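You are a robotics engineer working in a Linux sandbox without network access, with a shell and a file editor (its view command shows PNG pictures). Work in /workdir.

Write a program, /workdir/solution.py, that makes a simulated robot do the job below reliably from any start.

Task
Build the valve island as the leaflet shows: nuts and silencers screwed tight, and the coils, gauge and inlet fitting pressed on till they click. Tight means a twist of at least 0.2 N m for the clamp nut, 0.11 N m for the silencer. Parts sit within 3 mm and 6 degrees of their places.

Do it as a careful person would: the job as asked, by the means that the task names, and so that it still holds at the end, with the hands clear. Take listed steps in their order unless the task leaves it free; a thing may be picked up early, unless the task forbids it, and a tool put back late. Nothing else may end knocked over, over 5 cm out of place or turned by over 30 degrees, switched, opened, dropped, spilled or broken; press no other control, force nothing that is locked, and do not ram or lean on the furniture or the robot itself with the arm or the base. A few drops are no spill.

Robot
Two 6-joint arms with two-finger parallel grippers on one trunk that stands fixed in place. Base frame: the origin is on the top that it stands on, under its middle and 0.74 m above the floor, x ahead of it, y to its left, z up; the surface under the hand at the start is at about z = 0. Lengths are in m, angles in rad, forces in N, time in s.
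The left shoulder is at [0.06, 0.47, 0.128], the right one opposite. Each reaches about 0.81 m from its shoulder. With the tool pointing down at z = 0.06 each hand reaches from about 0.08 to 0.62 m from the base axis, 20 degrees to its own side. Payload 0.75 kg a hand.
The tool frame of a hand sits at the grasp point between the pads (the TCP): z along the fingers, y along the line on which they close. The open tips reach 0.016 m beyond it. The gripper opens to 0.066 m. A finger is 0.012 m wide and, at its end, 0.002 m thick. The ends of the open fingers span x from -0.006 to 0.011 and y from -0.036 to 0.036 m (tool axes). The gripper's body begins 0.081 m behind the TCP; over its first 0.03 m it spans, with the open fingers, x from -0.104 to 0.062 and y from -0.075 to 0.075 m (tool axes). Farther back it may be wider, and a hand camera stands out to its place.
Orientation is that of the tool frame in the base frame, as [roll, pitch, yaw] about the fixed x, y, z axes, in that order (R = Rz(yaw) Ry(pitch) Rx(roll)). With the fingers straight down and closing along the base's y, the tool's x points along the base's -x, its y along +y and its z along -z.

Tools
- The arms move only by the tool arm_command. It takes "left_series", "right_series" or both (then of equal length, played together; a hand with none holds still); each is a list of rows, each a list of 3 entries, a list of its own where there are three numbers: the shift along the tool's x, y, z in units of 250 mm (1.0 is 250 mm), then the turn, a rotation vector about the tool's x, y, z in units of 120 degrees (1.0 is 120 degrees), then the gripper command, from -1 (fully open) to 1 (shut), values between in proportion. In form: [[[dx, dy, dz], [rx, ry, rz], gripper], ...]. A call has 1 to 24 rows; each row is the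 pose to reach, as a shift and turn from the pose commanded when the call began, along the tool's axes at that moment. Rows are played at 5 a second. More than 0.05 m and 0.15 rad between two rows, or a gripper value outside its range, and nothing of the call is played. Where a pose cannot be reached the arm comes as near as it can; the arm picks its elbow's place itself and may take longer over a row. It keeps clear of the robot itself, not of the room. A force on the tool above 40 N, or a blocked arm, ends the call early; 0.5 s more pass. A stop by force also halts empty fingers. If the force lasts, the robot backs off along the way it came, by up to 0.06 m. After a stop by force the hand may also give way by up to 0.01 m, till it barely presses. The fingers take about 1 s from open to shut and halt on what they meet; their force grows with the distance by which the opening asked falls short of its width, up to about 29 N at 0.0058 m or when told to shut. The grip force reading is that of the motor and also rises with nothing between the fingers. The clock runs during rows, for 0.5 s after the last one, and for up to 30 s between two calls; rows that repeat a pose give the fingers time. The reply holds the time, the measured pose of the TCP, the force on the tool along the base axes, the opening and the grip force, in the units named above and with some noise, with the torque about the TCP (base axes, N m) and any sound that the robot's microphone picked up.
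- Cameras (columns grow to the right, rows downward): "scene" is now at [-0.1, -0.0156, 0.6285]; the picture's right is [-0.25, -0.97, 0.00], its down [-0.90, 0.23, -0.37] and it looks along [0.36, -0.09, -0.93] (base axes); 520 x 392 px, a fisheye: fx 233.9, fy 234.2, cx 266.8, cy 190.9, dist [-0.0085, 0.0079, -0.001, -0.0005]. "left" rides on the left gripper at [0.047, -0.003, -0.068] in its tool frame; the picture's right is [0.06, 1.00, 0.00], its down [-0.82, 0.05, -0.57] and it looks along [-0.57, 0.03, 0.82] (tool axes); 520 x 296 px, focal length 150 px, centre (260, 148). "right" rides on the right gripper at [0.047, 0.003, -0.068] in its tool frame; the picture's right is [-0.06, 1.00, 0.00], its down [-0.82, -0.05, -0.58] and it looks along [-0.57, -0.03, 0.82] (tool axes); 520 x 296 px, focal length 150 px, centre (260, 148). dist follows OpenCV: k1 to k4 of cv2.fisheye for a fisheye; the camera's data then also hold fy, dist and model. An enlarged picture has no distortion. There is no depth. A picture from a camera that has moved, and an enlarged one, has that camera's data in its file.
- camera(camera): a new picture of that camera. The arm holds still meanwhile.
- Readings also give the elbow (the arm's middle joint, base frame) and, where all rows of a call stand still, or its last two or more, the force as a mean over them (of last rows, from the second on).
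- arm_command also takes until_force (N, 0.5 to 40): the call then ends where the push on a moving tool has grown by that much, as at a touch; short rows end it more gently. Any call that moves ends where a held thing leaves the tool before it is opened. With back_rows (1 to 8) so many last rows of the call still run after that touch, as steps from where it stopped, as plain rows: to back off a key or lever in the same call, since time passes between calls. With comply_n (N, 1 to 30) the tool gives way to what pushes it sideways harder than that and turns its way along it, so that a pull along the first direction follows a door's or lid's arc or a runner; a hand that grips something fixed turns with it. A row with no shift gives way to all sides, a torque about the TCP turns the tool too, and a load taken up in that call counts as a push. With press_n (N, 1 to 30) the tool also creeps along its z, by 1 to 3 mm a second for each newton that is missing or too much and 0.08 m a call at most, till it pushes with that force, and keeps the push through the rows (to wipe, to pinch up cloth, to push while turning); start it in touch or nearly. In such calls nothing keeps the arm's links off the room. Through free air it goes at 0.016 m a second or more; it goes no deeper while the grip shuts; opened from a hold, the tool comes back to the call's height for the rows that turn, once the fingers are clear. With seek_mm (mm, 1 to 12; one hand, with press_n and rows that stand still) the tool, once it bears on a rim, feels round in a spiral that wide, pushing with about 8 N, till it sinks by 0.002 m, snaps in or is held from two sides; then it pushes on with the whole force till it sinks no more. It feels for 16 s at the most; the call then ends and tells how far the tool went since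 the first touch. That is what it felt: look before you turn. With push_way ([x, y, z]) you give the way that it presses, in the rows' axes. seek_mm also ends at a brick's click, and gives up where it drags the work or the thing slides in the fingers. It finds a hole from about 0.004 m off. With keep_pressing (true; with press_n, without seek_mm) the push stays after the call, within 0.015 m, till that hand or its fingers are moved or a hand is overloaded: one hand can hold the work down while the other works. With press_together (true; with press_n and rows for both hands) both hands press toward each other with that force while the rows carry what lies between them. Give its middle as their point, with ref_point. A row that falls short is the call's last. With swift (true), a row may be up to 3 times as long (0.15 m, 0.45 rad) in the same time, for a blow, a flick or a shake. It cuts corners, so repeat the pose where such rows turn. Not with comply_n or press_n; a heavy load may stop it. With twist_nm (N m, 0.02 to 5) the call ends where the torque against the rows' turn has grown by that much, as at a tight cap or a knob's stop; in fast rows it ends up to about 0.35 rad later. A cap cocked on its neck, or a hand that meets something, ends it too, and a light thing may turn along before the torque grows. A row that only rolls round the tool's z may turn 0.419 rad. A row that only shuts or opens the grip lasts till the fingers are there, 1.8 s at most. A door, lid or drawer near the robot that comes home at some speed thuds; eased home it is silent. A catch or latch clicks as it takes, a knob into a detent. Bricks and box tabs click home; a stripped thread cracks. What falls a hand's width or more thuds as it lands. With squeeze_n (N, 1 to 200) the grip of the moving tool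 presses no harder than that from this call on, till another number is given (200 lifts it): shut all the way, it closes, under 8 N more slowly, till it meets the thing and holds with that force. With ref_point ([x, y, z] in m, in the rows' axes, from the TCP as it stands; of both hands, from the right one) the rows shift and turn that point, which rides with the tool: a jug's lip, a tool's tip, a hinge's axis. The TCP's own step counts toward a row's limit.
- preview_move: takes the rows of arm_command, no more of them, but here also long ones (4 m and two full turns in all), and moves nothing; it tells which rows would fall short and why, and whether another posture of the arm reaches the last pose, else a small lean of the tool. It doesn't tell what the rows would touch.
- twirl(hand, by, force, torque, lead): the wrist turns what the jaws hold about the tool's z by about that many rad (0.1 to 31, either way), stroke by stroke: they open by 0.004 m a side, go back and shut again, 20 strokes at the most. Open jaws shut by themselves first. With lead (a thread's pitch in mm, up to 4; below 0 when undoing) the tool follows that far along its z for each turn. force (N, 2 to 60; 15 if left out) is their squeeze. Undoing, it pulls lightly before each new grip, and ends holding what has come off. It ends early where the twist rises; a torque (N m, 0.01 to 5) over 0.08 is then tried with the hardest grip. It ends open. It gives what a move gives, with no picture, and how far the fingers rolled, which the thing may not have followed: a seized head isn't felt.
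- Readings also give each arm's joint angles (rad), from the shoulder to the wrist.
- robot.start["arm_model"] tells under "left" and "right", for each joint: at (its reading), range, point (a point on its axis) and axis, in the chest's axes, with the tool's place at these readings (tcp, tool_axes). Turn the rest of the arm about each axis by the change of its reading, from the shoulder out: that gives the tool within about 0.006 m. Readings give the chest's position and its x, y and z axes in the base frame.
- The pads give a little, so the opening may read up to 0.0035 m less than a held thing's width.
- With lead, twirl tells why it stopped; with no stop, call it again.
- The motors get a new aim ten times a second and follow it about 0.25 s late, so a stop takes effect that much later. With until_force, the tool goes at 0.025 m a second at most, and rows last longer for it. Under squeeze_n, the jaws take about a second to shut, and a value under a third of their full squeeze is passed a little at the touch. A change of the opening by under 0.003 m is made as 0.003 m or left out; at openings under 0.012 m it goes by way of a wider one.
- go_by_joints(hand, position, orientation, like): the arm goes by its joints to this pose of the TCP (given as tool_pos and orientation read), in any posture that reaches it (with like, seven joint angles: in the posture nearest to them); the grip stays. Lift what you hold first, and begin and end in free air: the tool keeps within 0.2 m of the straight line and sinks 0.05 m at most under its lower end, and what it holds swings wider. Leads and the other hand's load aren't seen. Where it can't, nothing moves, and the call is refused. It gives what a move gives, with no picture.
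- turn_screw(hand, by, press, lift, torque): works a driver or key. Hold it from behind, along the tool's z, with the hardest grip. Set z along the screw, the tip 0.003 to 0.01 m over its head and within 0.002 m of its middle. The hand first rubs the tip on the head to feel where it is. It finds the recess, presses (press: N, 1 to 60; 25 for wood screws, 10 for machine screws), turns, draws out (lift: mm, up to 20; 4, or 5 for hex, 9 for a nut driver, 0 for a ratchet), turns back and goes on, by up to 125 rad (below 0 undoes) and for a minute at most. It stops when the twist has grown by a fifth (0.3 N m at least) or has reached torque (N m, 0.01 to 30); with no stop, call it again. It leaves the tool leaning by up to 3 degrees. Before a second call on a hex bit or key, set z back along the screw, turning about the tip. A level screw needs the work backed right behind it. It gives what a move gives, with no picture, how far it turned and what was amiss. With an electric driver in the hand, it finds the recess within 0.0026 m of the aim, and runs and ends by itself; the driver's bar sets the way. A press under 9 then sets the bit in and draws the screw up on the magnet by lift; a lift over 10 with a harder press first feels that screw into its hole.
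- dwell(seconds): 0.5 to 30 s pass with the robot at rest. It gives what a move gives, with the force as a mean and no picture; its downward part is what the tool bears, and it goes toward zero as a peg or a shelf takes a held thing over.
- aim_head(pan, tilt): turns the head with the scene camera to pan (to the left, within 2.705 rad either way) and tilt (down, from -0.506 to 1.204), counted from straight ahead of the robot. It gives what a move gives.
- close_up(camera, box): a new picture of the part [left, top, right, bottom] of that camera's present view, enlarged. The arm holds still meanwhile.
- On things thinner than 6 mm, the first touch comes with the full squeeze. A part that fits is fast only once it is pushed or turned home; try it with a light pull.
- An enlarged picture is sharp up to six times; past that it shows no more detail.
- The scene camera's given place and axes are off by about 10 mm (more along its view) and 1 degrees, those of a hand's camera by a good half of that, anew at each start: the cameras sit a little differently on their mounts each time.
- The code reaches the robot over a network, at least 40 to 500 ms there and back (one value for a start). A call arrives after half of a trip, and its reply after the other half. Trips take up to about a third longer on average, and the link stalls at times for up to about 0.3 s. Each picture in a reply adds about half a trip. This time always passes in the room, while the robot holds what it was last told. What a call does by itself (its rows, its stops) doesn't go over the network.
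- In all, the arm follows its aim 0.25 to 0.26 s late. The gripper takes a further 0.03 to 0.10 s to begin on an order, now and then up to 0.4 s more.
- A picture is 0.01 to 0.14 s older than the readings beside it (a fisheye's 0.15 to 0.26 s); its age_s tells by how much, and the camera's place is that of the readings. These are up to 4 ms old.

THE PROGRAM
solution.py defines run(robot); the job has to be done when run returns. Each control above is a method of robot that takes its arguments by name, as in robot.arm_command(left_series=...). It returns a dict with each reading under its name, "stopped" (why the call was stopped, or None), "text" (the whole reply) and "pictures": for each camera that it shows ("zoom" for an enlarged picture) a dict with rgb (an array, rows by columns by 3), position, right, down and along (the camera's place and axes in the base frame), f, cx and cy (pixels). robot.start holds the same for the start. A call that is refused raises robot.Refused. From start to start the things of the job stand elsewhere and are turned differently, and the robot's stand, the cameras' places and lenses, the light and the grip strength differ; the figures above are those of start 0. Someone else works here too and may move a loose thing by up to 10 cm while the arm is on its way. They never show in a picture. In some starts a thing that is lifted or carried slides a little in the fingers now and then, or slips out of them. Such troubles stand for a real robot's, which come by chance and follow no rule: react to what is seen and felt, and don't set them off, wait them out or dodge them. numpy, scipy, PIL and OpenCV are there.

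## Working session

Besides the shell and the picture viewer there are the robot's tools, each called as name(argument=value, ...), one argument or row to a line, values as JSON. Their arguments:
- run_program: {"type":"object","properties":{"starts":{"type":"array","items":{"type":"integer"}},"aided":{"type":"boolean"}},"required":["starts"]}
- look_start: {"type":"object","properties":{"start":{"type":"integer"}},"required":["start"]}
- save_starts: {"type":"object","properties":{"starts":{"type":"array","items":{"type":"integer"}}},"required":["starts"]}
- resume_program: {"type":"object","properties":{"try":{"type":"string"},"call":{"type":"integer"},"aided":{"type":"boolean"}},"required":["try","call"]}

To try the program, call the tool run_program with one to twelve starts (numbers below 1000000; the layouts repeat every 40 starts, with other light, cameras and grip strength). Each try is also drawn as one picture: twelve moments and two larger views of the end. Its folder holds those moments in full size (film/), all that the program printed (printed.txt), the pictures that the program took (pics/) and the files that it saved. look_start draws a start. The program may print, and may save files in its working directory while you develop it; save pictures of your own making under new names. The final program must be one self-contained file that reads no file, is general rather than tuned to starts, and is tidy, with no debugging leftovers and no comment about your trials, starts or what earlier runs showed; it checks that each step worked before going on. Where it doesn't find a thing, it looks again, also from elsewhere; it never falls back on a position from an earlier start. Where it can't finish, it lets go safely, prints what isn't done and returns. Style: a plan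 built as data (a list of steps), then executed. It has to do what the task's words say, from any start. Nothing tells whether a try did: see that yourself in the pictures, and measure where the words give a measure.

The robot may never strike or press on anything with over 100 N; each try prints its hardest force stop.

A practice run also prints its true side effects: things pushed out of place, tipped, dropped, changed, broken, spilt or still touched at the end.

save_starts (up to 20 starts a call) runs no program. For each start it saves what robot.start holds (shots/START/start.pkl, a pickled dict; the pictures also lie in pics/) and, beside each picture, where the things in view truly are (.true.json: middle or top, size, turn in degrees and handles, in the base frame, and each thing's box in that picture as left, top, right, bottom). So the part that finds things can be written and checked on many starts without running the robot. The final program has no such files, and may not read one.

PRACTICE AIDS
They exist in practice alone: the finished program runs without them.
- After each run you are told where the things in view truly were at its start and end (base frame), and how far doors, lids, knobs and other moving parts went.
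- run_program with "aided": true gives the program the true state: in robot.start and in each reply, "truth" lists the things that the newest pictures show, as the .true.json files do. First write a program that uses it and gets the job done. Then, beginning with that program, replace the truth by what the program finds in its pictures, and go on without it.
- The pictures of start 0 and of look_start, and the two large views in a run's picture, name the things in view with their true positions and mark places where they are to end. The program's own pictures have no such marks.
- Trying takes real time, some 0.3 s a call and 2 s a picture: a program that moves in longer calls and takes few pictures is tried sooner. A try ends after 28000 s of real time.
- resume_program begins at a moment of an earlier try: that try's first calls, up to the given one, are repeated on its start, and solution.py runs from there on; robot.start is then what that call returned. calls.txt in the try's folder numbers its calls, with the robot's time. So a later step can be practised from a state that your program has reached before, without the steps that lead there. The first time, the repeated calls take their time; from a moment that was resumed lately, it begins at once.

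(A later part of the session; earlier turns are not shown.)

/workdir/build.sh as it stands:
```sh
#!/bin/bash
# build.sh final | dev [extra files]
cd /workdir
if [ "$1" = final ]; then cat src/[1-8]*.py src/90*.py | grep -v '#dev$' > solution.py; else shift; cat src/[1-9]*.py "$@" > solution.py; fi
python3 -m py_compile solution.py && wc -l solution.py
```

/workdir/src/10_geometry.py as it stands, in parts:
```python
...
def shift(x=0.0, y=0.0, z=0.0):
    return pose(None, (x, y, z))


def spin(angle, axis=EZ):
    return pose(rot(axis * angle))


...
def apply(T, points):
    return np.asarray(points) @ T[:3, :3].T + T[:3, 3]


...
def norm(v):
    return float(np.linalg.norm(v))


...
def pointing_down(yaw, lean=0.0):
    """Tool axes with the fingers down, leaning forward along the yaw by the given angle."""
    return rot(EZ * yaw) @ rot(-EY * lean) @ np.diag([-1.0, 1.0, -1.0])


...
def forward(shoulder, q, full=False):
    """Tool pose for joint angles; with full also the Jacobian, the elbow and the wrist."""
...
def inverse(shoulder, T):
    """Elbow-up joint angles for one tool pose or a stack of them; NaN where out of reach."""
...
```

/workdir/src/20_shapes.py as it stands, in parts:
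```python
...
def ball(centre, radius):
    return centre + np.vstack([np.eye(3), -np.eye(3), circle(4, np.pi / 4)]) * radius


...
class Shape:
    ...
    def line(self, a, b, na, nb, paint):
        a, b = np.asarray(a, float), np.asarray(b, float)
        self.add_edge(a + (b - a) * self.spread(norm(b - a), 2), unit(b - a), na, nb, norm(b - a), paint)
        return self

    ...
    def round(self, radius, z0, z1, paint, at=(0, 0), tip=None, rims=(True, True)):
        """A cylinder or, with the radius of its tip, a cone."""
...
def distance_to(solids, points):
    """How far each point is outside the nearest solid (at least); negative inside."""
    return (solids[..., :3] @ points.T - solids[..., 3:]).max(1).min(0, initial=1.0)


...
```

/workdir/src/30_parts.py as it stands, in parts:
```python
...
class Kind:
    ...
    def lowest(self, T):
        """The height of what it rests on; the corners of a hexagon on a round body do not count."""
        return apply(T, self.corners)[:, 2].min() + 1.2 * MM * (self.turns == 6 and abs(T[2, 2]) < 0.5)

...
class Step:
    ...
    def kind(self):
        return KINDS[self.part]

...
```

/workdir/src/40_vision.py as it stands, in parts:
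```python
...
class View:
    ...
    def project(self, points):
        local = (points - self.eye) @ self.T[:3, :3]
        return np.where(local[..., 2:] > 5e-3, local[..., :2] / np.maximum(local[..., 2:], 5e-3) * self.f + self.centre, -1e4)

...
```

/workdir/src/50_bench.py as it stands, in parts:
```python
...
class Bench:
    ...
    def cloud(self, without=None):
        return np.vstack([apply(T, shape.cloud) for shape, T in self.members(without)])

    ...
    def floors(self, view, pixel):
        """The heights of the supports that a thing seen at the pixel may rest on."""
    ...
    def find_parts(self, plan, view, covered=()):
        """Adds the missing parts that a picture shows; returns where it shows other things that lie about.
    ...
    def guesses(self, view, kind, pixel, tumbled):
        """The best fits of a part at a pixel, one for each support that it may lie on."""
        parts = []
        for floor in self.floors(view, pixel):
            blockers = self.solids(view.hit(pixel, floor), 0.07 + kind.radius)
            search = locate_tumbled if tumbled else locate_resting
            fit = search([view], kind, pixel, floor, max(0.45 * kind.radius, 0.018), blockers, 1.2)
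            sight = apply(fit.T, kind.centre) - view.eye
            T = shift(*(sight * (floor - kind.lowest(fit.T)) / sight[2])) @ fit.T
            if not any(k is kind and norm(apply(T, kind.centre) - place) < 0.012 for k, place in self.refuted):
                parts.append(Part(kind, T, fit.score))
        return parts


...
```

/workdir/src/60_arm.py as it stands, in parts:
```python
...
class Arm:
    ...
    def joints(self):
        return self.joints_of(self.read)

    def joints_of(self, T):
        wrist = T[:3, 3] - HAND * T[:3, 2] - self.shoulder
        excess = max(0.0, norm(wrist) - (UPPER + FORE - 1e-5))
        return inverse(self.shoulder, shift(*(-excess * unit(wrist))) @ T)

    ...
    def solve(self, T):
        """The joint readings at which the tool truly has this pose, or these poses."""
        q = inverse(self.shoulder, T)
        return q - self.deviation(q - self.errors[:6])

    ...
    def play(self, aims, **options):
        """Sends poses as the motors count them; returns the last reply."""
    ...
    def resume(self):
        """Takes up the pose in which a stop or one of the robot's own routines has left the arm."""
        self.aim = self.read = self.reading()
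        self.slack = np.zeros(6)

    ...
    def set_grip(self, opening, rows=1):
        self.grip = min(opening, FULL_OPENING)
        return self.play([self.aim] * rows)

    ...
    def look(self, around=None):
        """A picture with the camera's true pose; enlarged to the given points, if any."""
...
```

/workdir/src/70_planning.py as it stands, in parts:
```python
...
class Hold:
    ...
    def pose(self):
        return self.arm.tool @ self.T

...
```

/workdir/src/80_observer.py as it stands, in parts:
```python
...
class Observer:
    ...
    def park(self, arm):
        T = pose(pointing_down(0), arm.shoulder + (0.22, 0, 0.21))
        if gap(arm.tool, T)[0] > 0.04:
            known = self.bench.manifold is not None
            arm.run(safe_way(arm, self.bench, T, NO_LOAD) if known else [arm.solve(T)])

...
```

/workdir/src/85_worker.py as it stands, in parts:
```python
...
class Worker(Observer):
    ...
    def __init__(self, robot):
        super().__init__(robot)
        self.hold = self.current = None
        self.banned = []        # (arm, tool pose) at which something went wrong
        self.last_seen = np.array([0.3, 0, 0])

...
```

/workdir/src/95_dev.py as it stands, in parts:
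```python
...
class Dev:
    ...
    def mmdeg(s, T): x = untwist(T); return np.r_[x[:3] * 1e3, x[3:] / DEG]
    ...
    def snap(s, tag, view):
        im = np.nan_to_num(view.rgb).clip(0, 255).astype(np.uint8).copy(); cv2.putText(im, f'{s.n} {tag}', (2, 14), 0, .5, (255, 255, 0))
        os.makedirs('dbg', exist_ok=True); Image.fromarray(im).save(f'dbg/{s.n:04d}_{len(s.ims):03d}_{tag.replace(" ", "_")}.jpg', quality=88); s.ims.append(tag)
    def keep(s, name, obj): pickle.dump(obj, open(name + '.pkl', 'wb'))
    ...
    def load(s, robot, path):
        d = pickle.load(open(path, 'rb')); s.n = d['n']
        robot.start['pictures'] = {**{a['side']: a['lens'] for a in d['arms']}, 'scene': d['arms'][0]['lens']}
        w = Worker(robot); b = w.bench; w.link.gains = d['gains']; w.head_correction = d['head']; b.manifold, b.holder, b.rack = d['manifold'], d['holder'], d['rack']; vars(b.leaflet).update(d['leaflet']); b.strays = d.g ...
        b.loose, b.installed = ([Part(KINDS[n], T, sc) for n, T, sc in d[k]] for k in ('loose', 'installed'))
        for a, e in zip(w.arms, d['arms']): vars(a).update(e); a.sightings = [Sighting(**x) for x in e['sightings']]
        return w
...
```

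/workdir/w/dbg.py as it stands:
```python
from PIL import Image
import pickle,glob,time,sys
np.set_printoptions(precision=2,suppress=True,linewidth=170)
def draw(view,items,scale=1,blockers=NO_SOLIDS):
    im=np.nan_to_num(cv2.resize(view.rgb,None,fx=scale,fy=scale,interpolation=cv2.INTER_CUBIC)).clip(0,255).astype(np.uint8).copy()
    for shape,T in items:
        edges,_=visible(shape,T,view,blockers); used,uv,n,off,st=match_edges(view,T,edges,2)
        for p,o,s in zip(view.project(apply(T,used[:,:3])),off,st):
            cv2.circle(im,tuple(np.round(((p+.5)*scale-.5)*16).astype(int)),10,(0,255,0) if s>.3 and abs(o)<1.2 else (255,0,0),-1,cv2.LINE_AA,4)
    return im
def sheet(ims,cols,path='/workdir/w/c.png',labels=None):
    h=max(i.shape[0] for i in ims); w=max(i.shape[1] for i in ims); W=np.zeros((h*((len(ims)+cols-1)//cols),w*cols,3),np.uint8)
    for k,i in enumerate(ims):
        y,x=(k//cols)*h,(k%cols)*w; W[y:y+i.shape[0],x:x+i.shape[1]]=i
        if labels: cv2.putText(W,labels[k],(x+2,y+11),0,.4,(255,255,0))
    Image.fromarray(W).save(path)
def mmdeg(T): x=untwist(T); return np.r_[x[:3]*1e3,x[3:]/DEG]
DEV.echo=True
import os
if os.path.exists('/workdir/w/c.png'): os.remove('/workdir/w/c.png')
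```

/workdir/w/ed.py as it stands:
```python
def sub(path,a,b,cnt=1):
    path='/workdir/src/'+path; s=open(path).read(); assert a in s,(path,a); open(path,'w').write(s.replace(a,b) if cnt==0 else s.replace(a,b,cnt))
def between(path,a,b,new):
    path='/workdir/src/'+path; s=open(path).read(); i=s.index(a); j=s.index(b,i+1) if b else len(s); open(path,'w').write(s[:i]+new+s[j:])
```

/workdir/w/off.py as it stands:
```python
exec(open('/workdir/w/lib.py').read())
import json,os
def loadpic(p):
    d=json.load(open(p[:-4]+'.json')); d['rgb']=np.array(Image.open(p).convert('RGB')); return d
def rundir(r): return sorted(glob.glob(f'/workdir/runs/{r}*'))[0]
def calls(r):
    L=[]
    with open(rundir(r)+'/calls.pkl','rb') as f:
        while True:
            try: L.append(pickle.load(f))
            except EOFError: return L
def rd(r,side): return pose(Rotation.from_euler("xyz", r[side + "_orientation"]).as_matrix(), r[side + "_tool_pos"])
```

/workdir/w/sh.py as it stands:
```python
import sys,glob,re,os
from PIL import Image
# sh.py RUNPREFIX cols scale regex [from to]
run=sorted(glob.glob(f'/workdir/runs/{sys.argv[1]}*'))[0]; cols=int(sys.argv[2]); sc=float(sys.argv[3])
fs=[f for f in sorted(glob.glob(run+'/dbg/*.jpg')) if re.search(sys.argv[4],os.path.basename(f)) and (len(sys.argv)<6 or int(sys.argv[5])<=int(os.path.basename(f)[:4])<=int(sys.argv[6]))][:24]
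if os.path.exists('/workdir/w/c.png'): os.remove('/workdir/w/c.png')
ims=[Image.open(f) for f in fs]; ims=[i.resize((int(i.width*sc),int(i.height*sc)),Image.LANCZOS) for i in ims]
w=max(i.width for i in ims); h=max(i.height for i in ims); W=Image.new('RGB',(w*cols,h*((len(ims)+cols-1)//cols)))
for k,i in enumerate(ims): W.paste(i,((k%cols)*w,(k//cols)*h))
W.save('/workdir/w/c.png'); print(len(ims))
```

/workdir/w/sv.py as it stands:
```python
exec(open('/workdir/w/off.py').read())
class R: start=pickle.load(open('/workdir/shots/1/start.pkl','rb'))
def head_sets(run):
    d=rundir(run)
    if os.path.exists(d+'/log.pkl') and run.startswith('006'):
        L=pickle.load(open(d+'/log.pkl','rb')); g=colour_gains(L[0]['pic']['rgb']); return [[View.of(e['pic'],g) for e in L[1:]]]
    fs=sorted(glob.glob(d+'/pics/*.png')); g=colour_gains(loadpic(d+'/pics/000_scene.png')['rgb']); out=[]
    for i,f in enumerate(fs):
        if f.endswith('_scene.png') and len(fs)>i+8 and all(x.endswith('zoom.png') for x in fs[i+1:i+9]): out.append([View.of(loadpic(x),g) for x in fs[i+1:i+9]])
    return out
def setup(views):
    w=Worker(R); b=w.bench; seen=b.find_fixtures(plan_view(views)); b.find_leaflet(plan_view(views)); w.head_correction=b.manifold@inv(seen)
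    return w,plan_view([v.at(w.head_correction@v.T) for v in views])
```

```bash
cd /workdir/w; export OMP_NUM_THREADS=1 OPENBLAS_NUM_THREADS=1; cat lib.py; cat > q1.py <<'E'
exec(open('/workdir/w/sv.py').read())
w,plan=setup(head_sets('012')[0]); b=w.bench; b.find_parts(plan,plan)
print(mmdeg(b.manifold),mmdeg(b.rack),mmdeg(b.holder))
for p in b.loose:
    print(p.kind.name,round(p.score,2),mmdeg(inv(b.manifold)@p.T),round(p.kind.lowest(p.T)*1e3,1), b.floors(plan,plan.project(p.middle)))
E
python3 q1.py
```

```text
import glob
for _f in sorted(glob.glob('/workdir/src/[1-9]*.py'))+['/workdir/w/dbg.py']: exec(compile(open(_f).read(),_f,'exec'))
[246.59 -36.03  32.    -0.    -0.   -90.72] [-315.  -20.  -18.    0.    0.    0.] [315. -20. -14.   0.   0.   0.]
clamp bar 0.86 [-189.6   141.23  -30.43    0.86   -2.21  167.14] -0.0 [0.0]
blue valve 0.87 [ 16.61  75.15 -31.03   1.99  -0.5   59.72] 0.0 [0.0]
seal plate 0.87 [-395.62   -9.57  -31.81   -0.93    0.23 -179.98] 0.0 [np.float64(0.014000000000000002), 0.0]
blue valve 0.85 [ -82.07 -167.84  -31.48    1.35   -0.11  104.51] 0.0 [0.0]
seal plate 0.85 [-338.57  -18.14  -17.55   -0.83    1.13 -179.71] 14.0 [np.float64(0.014000000000000002), 0.0]
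seal plate 0.83 [-247.06   -9.99  -31.92   -0.01   -0.24  179.48] 0.0 [np.float64(0.014000000000000002), 0.0]
silver valve 0.81 [-227.23  -95.44  -31.87   -0.12    0.5    16.72] 0.0 [0.0]
clamp nut 0.84 [-48.92 115.83 -31.94   0.18   0.52 119.86] 0.0 [0.0]
seal plate 0.81 [-296.46   -9.73  -31.88    0.38   -0.22  179.86] -0.0 [np.float64(0.014000000000000002), 0.0]
red valve 0.77 [ 24.14 -94.65 -31.39   1.16  -0.03  45.19] -0.0 [0.0]
clamp nut 0.8 [ -92.17 -105.28  -31.96    0.31   -0.04  112.7 ] 0.0 [0.0]
gauge 0.78 [201.2  123.01 -31.91   0.74  -1.54 130.54] 0.0 [0.0]
inlet fitting 0.73 [ 196.95  247.88  -24.43   17.8  -108.9   100.79] 0.0 [0.0]
coil 0.74 [ 67.22 168.78 -31.76   0.97   0.32  94.93] 0.0 [0.0]
coil 0.73 [129.12 232.46 -31.56   1.02  -1.77 130.03] -0.0 [0.0]
coil 0.74 [379.15  51.3  -31.94  -0.09  -0.34 135.05] 0.0 [0.0]
silencer 0.63 [481.9  -46.33 -22.34 -88.97 -51.97  89.1 ] 0.0 [0.0]
coil 0.66 [409.31 210.63 -31.74   1.1    0.28 120.74] 0.0 [0.0]
silencer 0.52 [379.31 154.13 -23.43 -90.36 -10.58  10.05] 0.0 [0.0]
```

```bash
cd /workdir/w; export OMP_NUM_THREADS=1 OPENBLAS_NUM_THREADS=1; python3 - <<'E'
exec(open('ed.py').read())
sub('50_bench.py',"""            if not any(k is kind and norm(apply(T, kind.centre) - place) < 0.012 for k, place in self.refuted):
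""","""            buried = (distance_to(blockers, apply(T, kind.cloud[::7])) < -2 * MM).mean() > 0.25
            if not buried and not any(k is kind and norm(apply(T, kind.centre) - place) < 0.012 for k, place in self.refuted):
""")
sub('85_worker.py',"self.hold = self.current = None","self.hold = self.current = self.view = None")
E
python3 q1.py | grep seal; cd ..; cat > w/full.py <<'E'
_run=run
def run(robot):
  try: _run(robot)
  except Exception: DEV.say(traceback.format_exc()); print(traceback.format_exc())
E
./build.sh dev w/full.py
```

```text
seal plate 0.87 [-395.62   -9.57  -31.81   -0.93    0.23 -179.98] 0.0 [np.float64(0.014000000000000002), 0.0]
seal plate 0.85 [-338.57  -18.14  -17.55   -0.83    1.13 -179.71] 14.0 [np.float64(0.014000000000000002), 0.0]
seal plate 0.79 [-241.85  -18.54  -17.6    -0.76    0.99 -179.74] 14.0 [np.float64(0.014000000000000002), 0.0]
seal plate 0.77 [-290.14  -18.35  -17.54   -0.74    1.19 -179.76] 14.0 [np.float64(0.014000000000000002), 0.0]
2322 solution.py
```

run_program(
  starts=[1],
)

```text
start 1: the program ran to its end; ended at 1197 s after 335 calls; force stops 0; side effects: none; picture: runs/015_start1/film.png
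truly, at the start (base frame, m): clamp bar middle [0.39, 0.14, 0.005], turned 77.0 degrees; seal plate middle [0.23, 0.337, 0.017], turned -90.0 degrees; blue valve middle [0.325, -0.067, 0.028], turned -30.0 degrees; seal plate middle [0.23, 0.289, 0.017], turned -90.0 degrees; red valve middle [0.154, -0.073, 0.028], turned -45.0 degrees; seal plate middle [0.23, 0.241, 0.017], turned -90.0 degrees; blue valve middle [0.08, 0.034, 0.028], turned 14.0 degrees; seal plate middle [0.23, 0.193, 0.017], turned -90.0 degrees; silver valve middle [0.153, 0.179, 0.028], turned -74.0 degrees; solenoid coil middle [0.418, -0.118, 0.013], turned 100.0 degrees; solenoid coil middle [0.302, -0.436, 0.013], turned 135.0 degrees; solenoid coil middle [0.482, -0.181, 0.013], turned 37.0 degrees; solenoid coil middle [0.463, -0.467, 0.013], turned 23.0 degrees; clamp nut middle [0.365, -0.001, 0.008], turned 85.0 degrees; clamp nut middle [0.143, 0.044, 0.008], turned 115.0 degrees; silencer middle [0.204, -0.519, 0.009], turned 178.0 degrees
truly, at the end (base frame, m): clamp bar middle [0.39, 0.14, 0.005], turned 77.0 degrees; seal plate middle [0.23, 0.337, 0.017], turned -90.0 degrees; blue valve middle [0.325, -0.067, 0.028], turned -30.0 degrees; seal plate middle [0.23, 0.289, 0.017], turned -90.0 degrees; red valve middle [0.154, -0.073, 0.028], turned -45.0 degrees; seal plate middle [0.23, 0.241, 0.017], turned -90.0 degrees; blue valve middle [0.08, 0.034, 0.028], turned 14.0 degrees; seal plate middle [0.23, 0.193, 0.017], turned -90.0 degrees; silver valve middle [0.153, 0.179, 0.028], turned -74.0 degrees; solenoid coil middle [0.418, -0.118, 0.013], turned 100.0 degrees; solenoid coil middle [0.302, -0.436, 0.013], turned 135.0 degrees; solenoid coil middle [0.482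, -0.181, 0.013], turned 37.0 degrees; solenoid coil middle [0.463, -0.467, 0.013], turned 23.0 degrees; clamp nut middle [0.365, -0.001, 0.008], turned 85.0 degrees; clamp nut middle [0.143, 0.044, 0.008], turned 115.0 degrees; silencer middle [0.204, -0.519, 0.009], turned 178.0 degrees
silencer: the right arm was stopped: stopped in row 22 (right hand): the arm was blocked (arm near the robot's body); the commanded pose is now the measured one
silencer: no steady view of the silencer
silencer: no steady view of the silencer
silencer: no steady view of the silencer
silencer: no steady view of the silencer
silencer: no steady view of the silencer
silencer: no steady view of the silencer
silencer: no steady view of the silencer
silencer: no steady view of the silencer
silencer: no steady view of the silencer
silencer: no steady view of the silencer
silencer: no steady view of the silencer
silencer: no steady view of the silencer
silencer: no steady view of the silencer
not done: silencer
```

```bash
cd /workdir; head -c 7000 runs/015_start1/log.txt | cut -c1-260 | sed -n 12,60p; tail -3 runs/015_start1/log.txt | cut -c1-250; ls runs/015_start1/st
```

```text
[37 90s] calibrated [ 0.55  0.1  -0.32 -2.74 -2.89 -2.9  -0.07 -0.08 -0.28 -0.99  2.61  0.5  -0.35  0.02 -0.42] [-2.55 -0.46  0.27  3.07  0.39 -1.24  0.25 -0.73 -0.19 -3.25  5.11  4.4  -0.19  0.31 -0.27] [259.45 -54.44  32.38  -0.    -0.   -90.98] rms 0.69
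[38 97s] survey [('silencer', 0.57)] missing [] strays []
[38 97s] saved real 106 cpu 43
[38 97s] hop silencer right cost 13.32 legs 2 slant 60.0 checked 27 [ 406.35 -435.95    9.64  -89.01   41.5   -70.71] -> [279.38  82.44  24.38   0.     0.    14.02]
[41 121s] part silencer 0.72 [-1.1  -7.62  0.61] low 0.64
[41 121s] hop silencer right cost 13.76 legs 2 slant 60.0 checked 30 [ 405.17 -443.33   10.03  -95.11   35.27  -77.8 ] -> [279.38  82.44  24.38   0.     0.    14.02]
[43 128s] at grasp [ 0.09  0.27 -1.8   0.03 -0.1   0.1 ]
[44 129s] at grasp [-0.01  0.27 -1.63  0.01 -0.19 -0.34]
[45 130s] gripped 16.5 18.0 32.8
[49 139s] held 0.67 [ 1.15  0.27 -0.21] [-1.33 -0.17 -1.25]
[49 139s] island 0.73 310.94 [ 5.42 -1.79 -3.  ] [-0.16 -0.69 -0.16]
[49 139s] off [-3.07  1.36 28.75  0.86  0.2   0.  ]
[54 149s] settled 4 [ 0.84 -0.61 11.33 -0.14  0.   -0.06]
[55 149s] held 0.66 [ 0.14  0.22 -0.09] [ 0.58 -0.38  0.36]
[55 149s] island 0.74 267.64 [ 4.97 -2.07 -3.14] [-0.33 -1.04 -0.44]
[55 149s] off [ 1.02 -1.95 11.22  0.39  0.42 -0.  ]
[59 156s] settled 4 [ 0.37  1.33  8.69 -0.04 -0.06  0.07]
[60 158s] lowered to 3.0 [ 0.39  1.39  8.71  0.09 -0.06  0.08] [1.6, 5.0, 4.2]
[61 158s] held 0.63 [0.33 0.16 2.66] [-2.04  2.26 -1.41]
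[61 158s] island 0.72 247.5 [ 4.88 -1.87 -3.07] [-0.28 -0.94 -0.43]
[61 158s] off [-0.07  0.9   6.78 -1.89 -1.45 -0.  ]
[63 162s] hop silencer left cost 0.39 legs 1 slant 0.0 checked 2 [283.82  81.43  28.08  -2.07  -2.61  17.39] -> [279.38  82.44  24.38   0.     0.    89.02]
[68 174s] part silencer 0.61 [-3.71  1.21  2.54] low 30.43
[68 174s] hop silencer left cost 0.35 legs 1 slant 0.0 checked 2 [279.99  83.26  28.03  -0.49  -2.55  15.78] -> [279.38  82.44  24.38   0.     0.    89.02]
[70 180s] at grasp [-1.27 -0.83 -0.77  0.1  -0.2  -0.06]
[71 181s] gripped 16.5 18.0 33.4
[72 185s] turned 3.48 [-4.97  1.3  41.86] j6 2.69 lag 12.18 tq -0.03 [-5.2, 7.8, 6.9] 16.5
[73 186s] pulled 1.4 [1.4, -3.2, -22.7]
[77 193s] back 3.48 [-0.33  0.84 41.09] j6 -2.7 lag -0.77 tq -0.03 [-0.5, 0.6, 1.9] 29.5
[79 198s] turned 8.87 [-2.72  0.41 39.91] j6 2.69 lag 7.24 tq -0.0 [-0.3, -0.5, 4.3] 16.5
[82 203s] back 8.87 [-1.54  1.12 39.85] j6 -2.69 lag -10.35 tq 0.06 [-1.3, 2.4, 0.8] 30.6
[84 208s] turned 14.26 [-3.07  0.32 38.54] j6 2.68 lag 12.53 tq -0.03 [-1.5, 2.4, 1.3] 16.4
[87 213s] back 14.26 [-1.08  1.64 39.17] j6 -2.7 lag -5.76 tq 0.0 [-1.9, 3.0, -1.0] 30.4
[89 218s] turned 19.65 [-3.69  0.71 38.4 ] j6 2.69 lag 9.03 tq -0.01 [-2.6, 1.9, 0.5] 16.5
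[92 223s] back 19.65 [-1.57  0.53 39.4 ] j6 -2.69 lag -6.97 tq 0.01 [-2.2, 3.6, 0.0] 29.5
[94 228s] turned 25.04 [-2.76  0.11 38.8 ] j6 2.69 lag 4.65 tq -0.0 [-2.0, 2.1, 2.1] 16.5
[97 233s] back 25.04 [-0.85 -0.66 39.04] j6 -2.69 lag -9.37 tq -0.01 [0.3, -0.5, -0.8] 30.6
[99 238s] turned 30.42 [-1.33 -0.67 38.04] j6 2.69 lag 10.82 tq -0.01 [-0.1, 0.2, -1.0] 16.5
[102 244s] back 30.42 [-0.65 -0.06 38.21] j6 -2.69 lag -5.55 tq -0.01 [0.8, -1.5, -0.2] 30.6
[104 246s]    > arm_command {'twist_nm': 0.11} stopped in row 5 (left hand): the torque grew by the amount asked; the commanded pose is now the measured one stopped in row 5 (left hand): the torque grew by the amount asked; the commanded pose is now the measur
[104 246s] turned 31.66 [-4.42 -0.59 38.08] j6 -1.46 lag 0.0 tq 0.16 [0.7, -1.0, 0.5] 16.5
[105 248s] tighten 0 [-4.43 -0.59 38.07] j6 -1.46 lag 27.81 tq -0.01 [-1.2, 1.7, -0.7] 16.5
[106 249s] tighten 0 [-4.43 -0.59 38.08] j6 -1.46 lag 45.16 tq -0.12 [-1.2, -0.3, 0.3] 16.5
[107 250s] tighten 0 [-4.42 -0.59 37.98] j6 -1.43 lag 49.44 tq -0.18 [0.0, -0.5, 0.4] 16.5
[108 251s] tighten 0 [-4.54 -0.59 37.96] j6 -1.41 lag 51.91 tq -0.14 [-0.6, -0.2, 0.9] 16.5
[109 252s] tighten 0 [-4.54 -0.49 37.96] j6 -1.39 lag 51.4 tq -0.17 [-0.4, 0.5, 0.3] 16.5
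[110 253s] tighten 0 [-4.54 -0.49 37.96] j6 -1.36 lag 51.02 tq -0.16 [0.0, -0.6, 0.6] 16.5
[114 257s] island 0.8 463.53 [-1.35  0.15 -0.84] [ 0.04 -0.36 -0.1 ]
[114 257s] part silencer 0.65 [ 3.44  0.76 -1.66] low 22.85
[333 1186s] part silencer 0.72 [-4.66  1.53 -1.72] low -1.84
[333 1186s] hop silencer right cost 21.82 legs 3 slant 105.0 checked 505 [ 197.42 -543.14    9.82  -86.9    26.03   20.58] -> [ 110.35 -123.25    9.53  -80.63  -80.91  110.28]
[333 1186s] SETBACK no steady view of the silencer
114.pkl
38.pkl
```

```bash
cd /workdir; cat runs/015_start1/log.txt | cut -c1-230 | sed -n 61,90p; cat runs/015_start1/calls.txt | head -20 | cut -c1-200
```

```text
[114 257s] RESULT silencer 0.65 [ -0.71   0.49  -0.67   0.12  -0.11 -29.63]
[114 257s] saved real 202 cpu 51
[114 257s] hop silencer right cost 10.63 legs 2 slant 60.0 checked 49 [ 205.55 -537.17    9.72  -86.99   23.56   19.92] -> [ 274.71 -191.92   24.38    0.      0.    -60.98]
[116 270s]    > arm_command {} stopped in row 22 (right hand): the arm was blocked (arm near the robot's body); the commanded pose is now the measured one stopped in row 22 (right hand): the arm was blocked (arm near the robot's b
[116 270s] SETBACK the right arm was stopped: stopped in row 22 (right hand): the arm was blocked (arm near the robot's body); the commanded pose is now the measured one
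[117 272s] hop silencer right cost 14.62 legs 2 slant 60.0 checked 124 [ 205.55 -537.17    9.72  -86.99   23.56   19.92] -> [ 274.71 -191.92   24.38    0.      0.     59.02]
[120 284s] part silencer 0.71 [-7.73 -6.54 -2.04] low -1.9
[120 284s] hop silencer right cost 21.82 legs 3 slant 105.0 checked 503 [ 197.42 -543.69    9.85  -87.11   25.65   20.26] -> [ 110.35 -123.25    9.53  -80.19  -81.11  110.  ]
[122 301s]    > arm_command {} None right hand out of reach, approached as far as the arm can: row 10 (row 10: the arm would meet the robot's body; short by 0.018 m and 0.0 rad)
[123 302s]    > arm_command {} None right hand out of reach, approached as far as the arm can: row 1 (row 1: the arm would meet the robot's body; short by 0.004 m and 0.017 rad)
[124 302s] part silencer 0.73 [ 4.49 -0.84 -2.69] low -2.55
[124 302s] hop silencer right cost 16.48 legs 2 slant 60.0 checked 119 [ 201.98 -544.53   10.08  -87.93   26.22   20.75] -> [ 274.71 -191.92   24.38    0.      0.     59.02]
[126 313s]    > arm_command {} None right hand out of reach, approached as far as the arm can: row 10 (row 10: the arm would meet the robot's body; short by 0.009 m and 0.0 rad)
[127 314s]    > arm_command {} None right hand out of reach, approached as far as the arm can: row 1 (row 1: the arm would meet the robot's body; short by 0.004 m and 0.017 rad)
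[128 314s] part silencer 0.72 [-4.74  0.93 -1.88] low -1.99
[128 314s] hop silencer right cost 21.84 legs 3 slant 120.0 checked 518 [ 197.2  -543.6     9.9   -87.27   25.88   20.53] -> [ 101.75 -114.65    9.53  -63.2  -110.27  127.1 ]
[130 333s]    > arm_command {} None right hand out of reach, approached as far as the arm can: row 5 (row 5: the arm would meet the robot's body; short by 0.005 m and 0.0 rad)
[131 334s]    > arm_command {} None right hand out of reach, approached as far as the arm can: row 1 (row 1: the arm would meet the robot's body; short by 0.005 m and 0.017 rad)
[132 334s] part silencer 0.76 [ 4.62 -0.43 -1.11] low -1.15
[132 334s] hop silencer right cost 16.45 legs 2 slant 60.0 checked 126 [ 201.78 -544.03    9.84  -86.95   26.21   20.83] -> [ 274.71 -191.92   24.38    0.      0.     59.02]
[132 334s] SETBACK no steady view of the silencer
[133 339s] hop silencer right cost 14.95 legs 2 slant 60.0 checked 126 [ 201.78 -544.03    9.84  -86.95   26.21   20.83] -> [ 274.71 -191.92   24.38    0.      0.     59.02]
[135 349s]    > arm_command {} None right hand out of reach, approached as far as the arm can: row 5 (row 5: the arm would meet the robot's body; short by 0.009 m and 0.0 rad)
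[136 350s]    > arm_command {} None right hand out of reach, approached as far as the arm can: row 1 (row 1: the arm would meet the robot's body; short by 0.004 m and 0.017 rad)
[137 350s] part silencer 0.72 [-4.24  0.75 -2.65] low -2.64
[137 350s] hop silencer right cost 21.8 legs 3 slant 105.0 checked 492 [ 197.53 -543.29    9.86  -86.99   26.34   20.88] -> [ 110.35 -123.25    9.53  -80.99  -80.74  110.51]
[139 369s]    > arm_command {} None right hand out of reach, approached as far as the arm can: row 9 (row 9: the arm would meet the robot's body; short by 0.004 m and 0.0 rad)
[140 370s]    > arm_command {} None right hand out of reach, approached as far as the arm can: row 1 (row 1: the arm would meet the robot's body; short by 0.005 m and 0.017 rad)
[141 370s] part silencer 0.73 [ 4.49 -0.98 -1.06] low -0.94
[141 370s] hop silencer right cost 16.48 legs 2 slant 60.0 checked 118 [ 202.21 -544.27   10.04  -88.22   24.39   19.35] -> [ 274.71 -191.92   24.38    0.      0.     59.02]
1 1.9 s arm_command
2 3.1 s aim_head
3 3.2 s camera
4 3.5 s close_up
5 3.7 s close_up
6 3.9 s close_up
7 4.1 s close_up
8 4.3 s close_up
9 4.6 s close_up
10 4.8 s close_up
11 5.1 s close_up
12 13.4 s arm_command
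13 13.6 s camera
14 19.0 s arm_command
15 19.1 s camera
16 25.9 s arm_command
17 26.0 s camera
18 30.9 s arm_command
19 31.1 s camera
20 37.6 s arm_command
```

View /workdir/runs/015_start1/film.png

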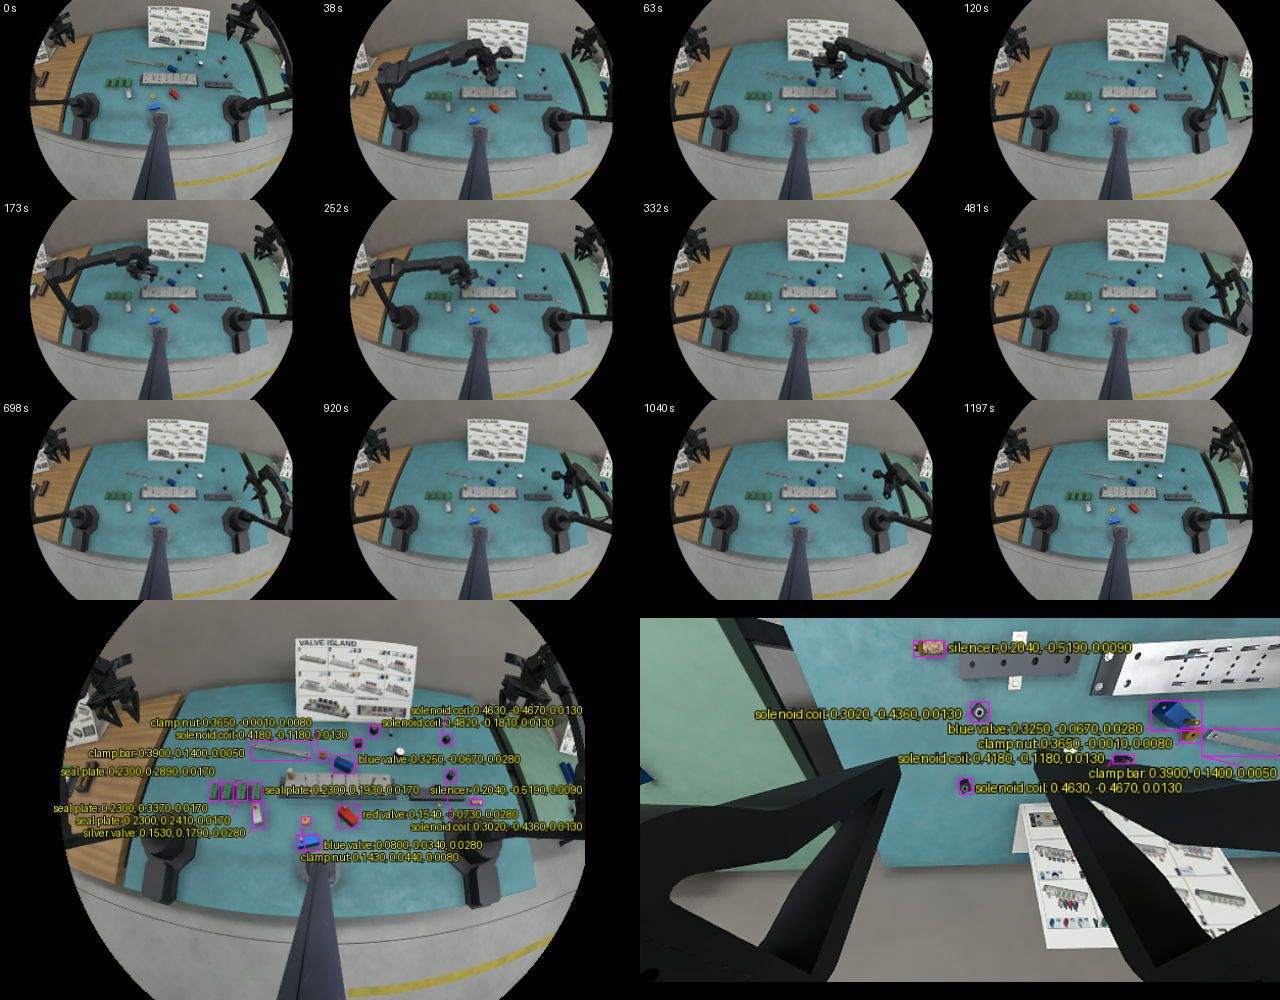

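```bash
cd /workdir; sed -n 100,116p runs/015_start1/calls.txt; cat > w/x6.py <<'E'
def run(robot):
  try:
    w=DEV.load(robot,'/workdir/runs/015_start1/st/114.pkl'); DEV.n=104
    arm=w.arms[0]; arm.grip=0.0; arm.resume()
    def tq(): r=w.link.readings; return -float(np.dot(r["left_wrist_torque"], arm.read[:3, 2]))
    for k in range(36):
        r=arm.play([arm.aim@spin(0.02 if k<12 else 0.06)]*2)
        DEV.say('t',k,'j6 %.3f'%arm.joints[5],'lag',(arm.joints_of(arm.aim)-arm.joints)[5]*1e3,'tq',tq(),arm.opening/MM,r.get('heard'),r['left_gripper_force'])
        if k in(0,12,24,35): DEV.snap('t',arm.look(ball(apply(arm.tool,EZ*0.02),0.025)))
    arm.set_grip(0.03); arm.line(shift(z=0.07)@arm.tool,0.3,free=False); w.park(arm)
    arm=w.arms[1]; arm.resume(); arm.run([arm.solve(pose(pointing_down(0),(0.3,-0.4,0.2)))],hold=2); rng=np.random.default_rng(0); out=[]
    while len(out)<420:
        if len(out)<300: r=rng.uniform(.11,.24); a=rng.uniform(-1.5,2.0); p=arm.shoulder*(1,1,0)+(r*np.cos(a),r*np.sin(a),0)
        else: r=rng.uniform(.07,.17); a=rng.uniform(-1.7,1.2); p=np.array([r*np.cos(a),r*np.sin(a),0])
        p[2]=rng.choice([.02,.02,.08,.14]); T=pose(pointing_down(rng.uniform(-np.pi,np.pi),rng.choice([0,0,.25,.5,.75]))@rot(EZ*rng.choice([0,1,2,3])*np.pi/2),p)
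        q=inverse(arm.shoulder,T)
        if np.isnan(q).any() or (np.minimum(q-JOINT_LOW,JOINT_HIGH-q)<.03).any() or abs(q[3])>1.5: continue
        arm.grip=rng.choice([.066,.03]); q0=arm.joints
        rows=[forward(arm.shoulder,q0+(q-q0)*t) for t in(.5,)]+[shift(z=.05)@T,T]
        try: rep=robot.preview_move(**arm.rows(rows)); out.append((T,arm.grip,rep['text']))
        except robot.Refused as e: out.append((T,arm.grip,'REFUSED '+str(e)))
    DEV.keep('prev',out)
  except Exception: DEV.say(traceback.format_exc())
E
./build.sh dev w/x6.py
```

```text
100 239.4 s arm_command
101 240.2 s arm_command
102 243.7 s arm_command
103 244.8 s arm_command
104 246.5 s arm_command
105 247.6 s arm_command
106 248.6 s arm_command
107 249.7 s arm_command
108 250.7 s arm_command
109 251.8 s arm_command
110 252.8 s arm_command
111 253.9 s arm_command
112 256.2 s arm_command
113 257.4 s arm_command
114 257.5 s close_up
115 264.0 s arm_command
116 269.7 s arm_command
2341 solution.py
```

resume_program(
  try="015_start1",
  call=104,
)

```text
start 1: the program ran to its end; ended at 355 s after 464 calls; force stops 0; side effects: none; picture: runs/016_start1/film.png
truly, at the start (base frame, m): clamp bar middle [0.39, 0.14, 0.005], turned 77.0 degrees; seal plate middle [0.23, 0.337, 0.017], turned -90.0 degrees; blue valve middle [0.325, -0.067, 0.028], turned -30.0 degrees; seal plate middle [0.23, 0.289, 0.017], turned -90.0 degrees; red valve middle [0.154, -0.073, 0.028], turned -45.0 degrees; seal plate middle [0.23, 0.241, 0.017], turned -90.0 degrees; blue valve middle [0.08, 0.034, 0.028], turned 14.0 degrees; seal plate middle [0.23, 0.193, 0.017], turned -90.0 degrees; silver valve middle [0.153, 0.179, 0.028], turned -74.0 degrees; solenoid coil middle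 [0.418, -0.118, 0.013], turned 100.0 degrees; solenoid coil middle [0.302, -0.436, 0.013], turned 135.0 degrees; solenoid coil middle [0.482, -0.181, 0.013], turned 37.0 degrees; solenoid coil middle [0.463, -0.467, 0.013], turned 23.0 degrees; clamp nut middle [0.365, -0.001, 0.008], turned 85.0 degrees; clamp nut middle [0.143, 0.044, 0.008], turned 115.0 degrees; silencer middle [0.204, -0.519, 0.009], turned 178.0 degrees
truly, at the end (base frame, m): clamp bar middle [0.39, 0.14, 0.005], turned 77.0 degrees; seal plate middle [0.23, 0.337, 0.017], turned -90.0 degrees; blue valve middle [0.325, -0.067, 0.028], turned -30.0 degrees; seal plate middle [0.23, 0.289, 0.017], turned -90.0 degrees; red valve middle [0.154, -0.073, 0.028], turned -45.0 degrees; seal plate middle [0.23, 0.241, 0.017], turned -90.0 degrees; blue valve middle [0.08, 0.034, 0.028], turned 14.0 degrees; seal plate middle [0.23, 0.193, 0.017], turned -90.0 degrees; silver valve middle [0.153, 0.179, 0.028], turned -74.0 degrees; solenoid coil middle [0.418, -0.118, 0.013], turned 100.0 degrees; solenoid coil middle [0.302, -0.436, 0.013], turned 135.0 degrees; solenoid coil middle [0.482, -0.181, 0.013], turned 37.0 degrees; solenoid coil middle [0.463, -0.467, 0.013], turned 23.0 degrees; clamp nut middle [0.365, -0.001, 0.008], turned 85.0 degrees; clamp nut middle [0.143, 0.044, 0.008], turned 115.0 degrees; silencer middle [0.204, -0.519, 0.009], turned 178.0 degrees
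```

```bash
cd /workdir; cut -c1-200 runs/016_start1/log.txt; python3 w/sh.py 016 2 1 _t; python3 - <<'E'
import pickle,re,collections
L=pickle.load(open('/workdir/runs/016_start1/prev.pkl','rb'))
c=collections.Counter(re.sub(r'[\d.]+','N',t)[:400] for _,_,t in L)
for k,v in c.most_common(8): print(v,k)
E
```

```text
[105 248s] t 0 j6 -1.463 lag 22.88 tq -0.09 16.5 None 32.8
[107 249s] t 1 j6 -1.461 lag 40.97 tq 0.12 16.5 None 33.7
[108 250s] t 2 j6 -1.447 lag 47.59 tq 0.21 16.5 None 32.8
[109 251s] t 3 j6 -1.428 lag 47.74 tq 0.18 16.5 None 33.0
[110 252s] t 4 j6 -1.411 lag 50.75 tq 0.18 16.5 None 32.8
[111 253s] t 5 j6 -1.390 lag 50.22 tq 0.21 16.5 None 33.4
[112 254s] t 6 j6 -1.367 lag 47.4 tq 0.22 16.5 None 32.6
[113 255s] t 7 j6 -1.350 lag 50.57 tq 0.22 16.5 None 33.1
[114 256s] t 8 j6 -1.332 lag 52.5 tq 0.24 16.5 None 33.0
[115 257s] t 9 j6 -1.313 lag 53.5 tq 0.2 16.5 None 32.8
[116 258s] t 10 j6 -1.294 lag 53.97 tq 0.21 16.5 None 33.1
[117 259s] t 11 j6 -1.269 lag 49.62 tq 0.23 16.5 None 33.1
[118 260s] t 12 j6 -1.212 lag 52.53 tq 0.18 16.5 None 32.9
[120 262s] t 13 j6 -1.162 lag 62.34 tq 0.24 16.5 None 33.3
[121 263s] t 14 j6 -1.101 lag 61.34 tq 0.26 16.5 None 33.0
[122 264s] t 15 j6 -1.036 lag 56.17 tq 0.24 16.5 None 32.6
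[123 265s] t 16 j6 -0.972 lag 52.69 tq 0.19 16.4 None 32.6
[124 266s] t 17 j6 -0.915 lag 55.12 tq 0.21 16.4 None 32.9
[125 267s] t 18 j6 -0.850 lag 49.93 tq 0.22 16.4 None 32.8
[126 268s] t 19 j6 -0.785 lag 44.79 tq 0.16 16.0 None 33.3
[127 269s] t 20 j6 -0.728 lag 48.54 tq 0.21 15.7 None 33.7
[128 270s] t 21 j6 -0.675 lag 55.16 tq 0.25 15.5 None 32.7
[129 271s] t 22 j6 -0.612 lag 51.78 tq 0.26 15.2 None 33.2
[130 272s] t 23 j6 -0.571 lag 71.25 tq 0.35 15.0 None 32.6
[131 273s] t 24 j6 -0.505 lag 65.15 tq 0.32 14.8 None 32.6
[133 275s] t 25 j6 -0.438 lag 58.56 tq 0.3 14.7 None 32.9
[134 276s] t 26 j6 -0.378 lag 57.89 tq 0.28 14.3 None 33.2
[135 277s] t 27 j6 -0.325 lag 64.85 tq 0.3 14.0 None 32.8
[136 278s] t 28 j6 -0.263 lag 63.62 tq 0.39 13.8 None 33.2
[137 279s] t 29 j6 -0.202 lag 62.42 tq 0.35 13.7 None 32.7
[138 280s] t 30 j6 -0.136 lag 55.86 tq 0.23 13.3 None 33.2
[139 281s] t 31 j6 -0.072 lag 52.5 tq 0.31 13.3 None 33.0
[140 282s] t 32 j6 -0.011 lag 51.17 tq 0.2 13.3 None 33.3
[141 283s] t 33 j6 0.035 lag 65.73 tq 0.33 13.0 None 33.1
[142 284s] t 34 j6 0.109 lag 51.33 tq 0.21 12.6 None 32.9
[143 285s] t 35 j6 0.163 lag 56.99 tq 0.26 12.3 None 33.2
4
274 every row is in reach
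56 right hand would fall short: row N, N (row N: joint N at its end (N is at the shoulder); short by N m and N rad; another posture of the arm reaches the last pose)
26 right hand would fall short: row N, N (row N: the arm would meet the robot's body; short by N m and N rad; no clear posture reaches the last pose from here)
8 right hand would fall short: row N (row N: the arm would meet the robot's body; short by N m and N rad; no clear posture reaches the last pose from here; it does with the tool turned by [N, N, N] rad about the base axes)
7 right hand would fall short: row N (row N: the arm would meet the robot's body; short by N m and N rad; no clear posture reaches the last pose from here; it does with the tool turned by [-N, N, N] rad about the base axes)
6 right hand would fall short: row N, N (row N: the arm would meet the robot's body; short by N m and N rad; no clear posture reaches the last pose from here; it does with the tool turned by [N, N, N] rad about the base axes)
6 right hand would fall short: row N (row N: the arm would meet the robot's body; short by N m and N rad; no clear posture reaches the last pose from here; it does with the tool turned by [-N, N, -N] rad about the base axes)
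5 right hand would fall short: row N, N (row N: joint N at its end (N is at the shoulder); short by N m and N rad; no clear posture reaches the last pose from here; it does with the tool turned by [N, N, N] rad about the base axes)
```

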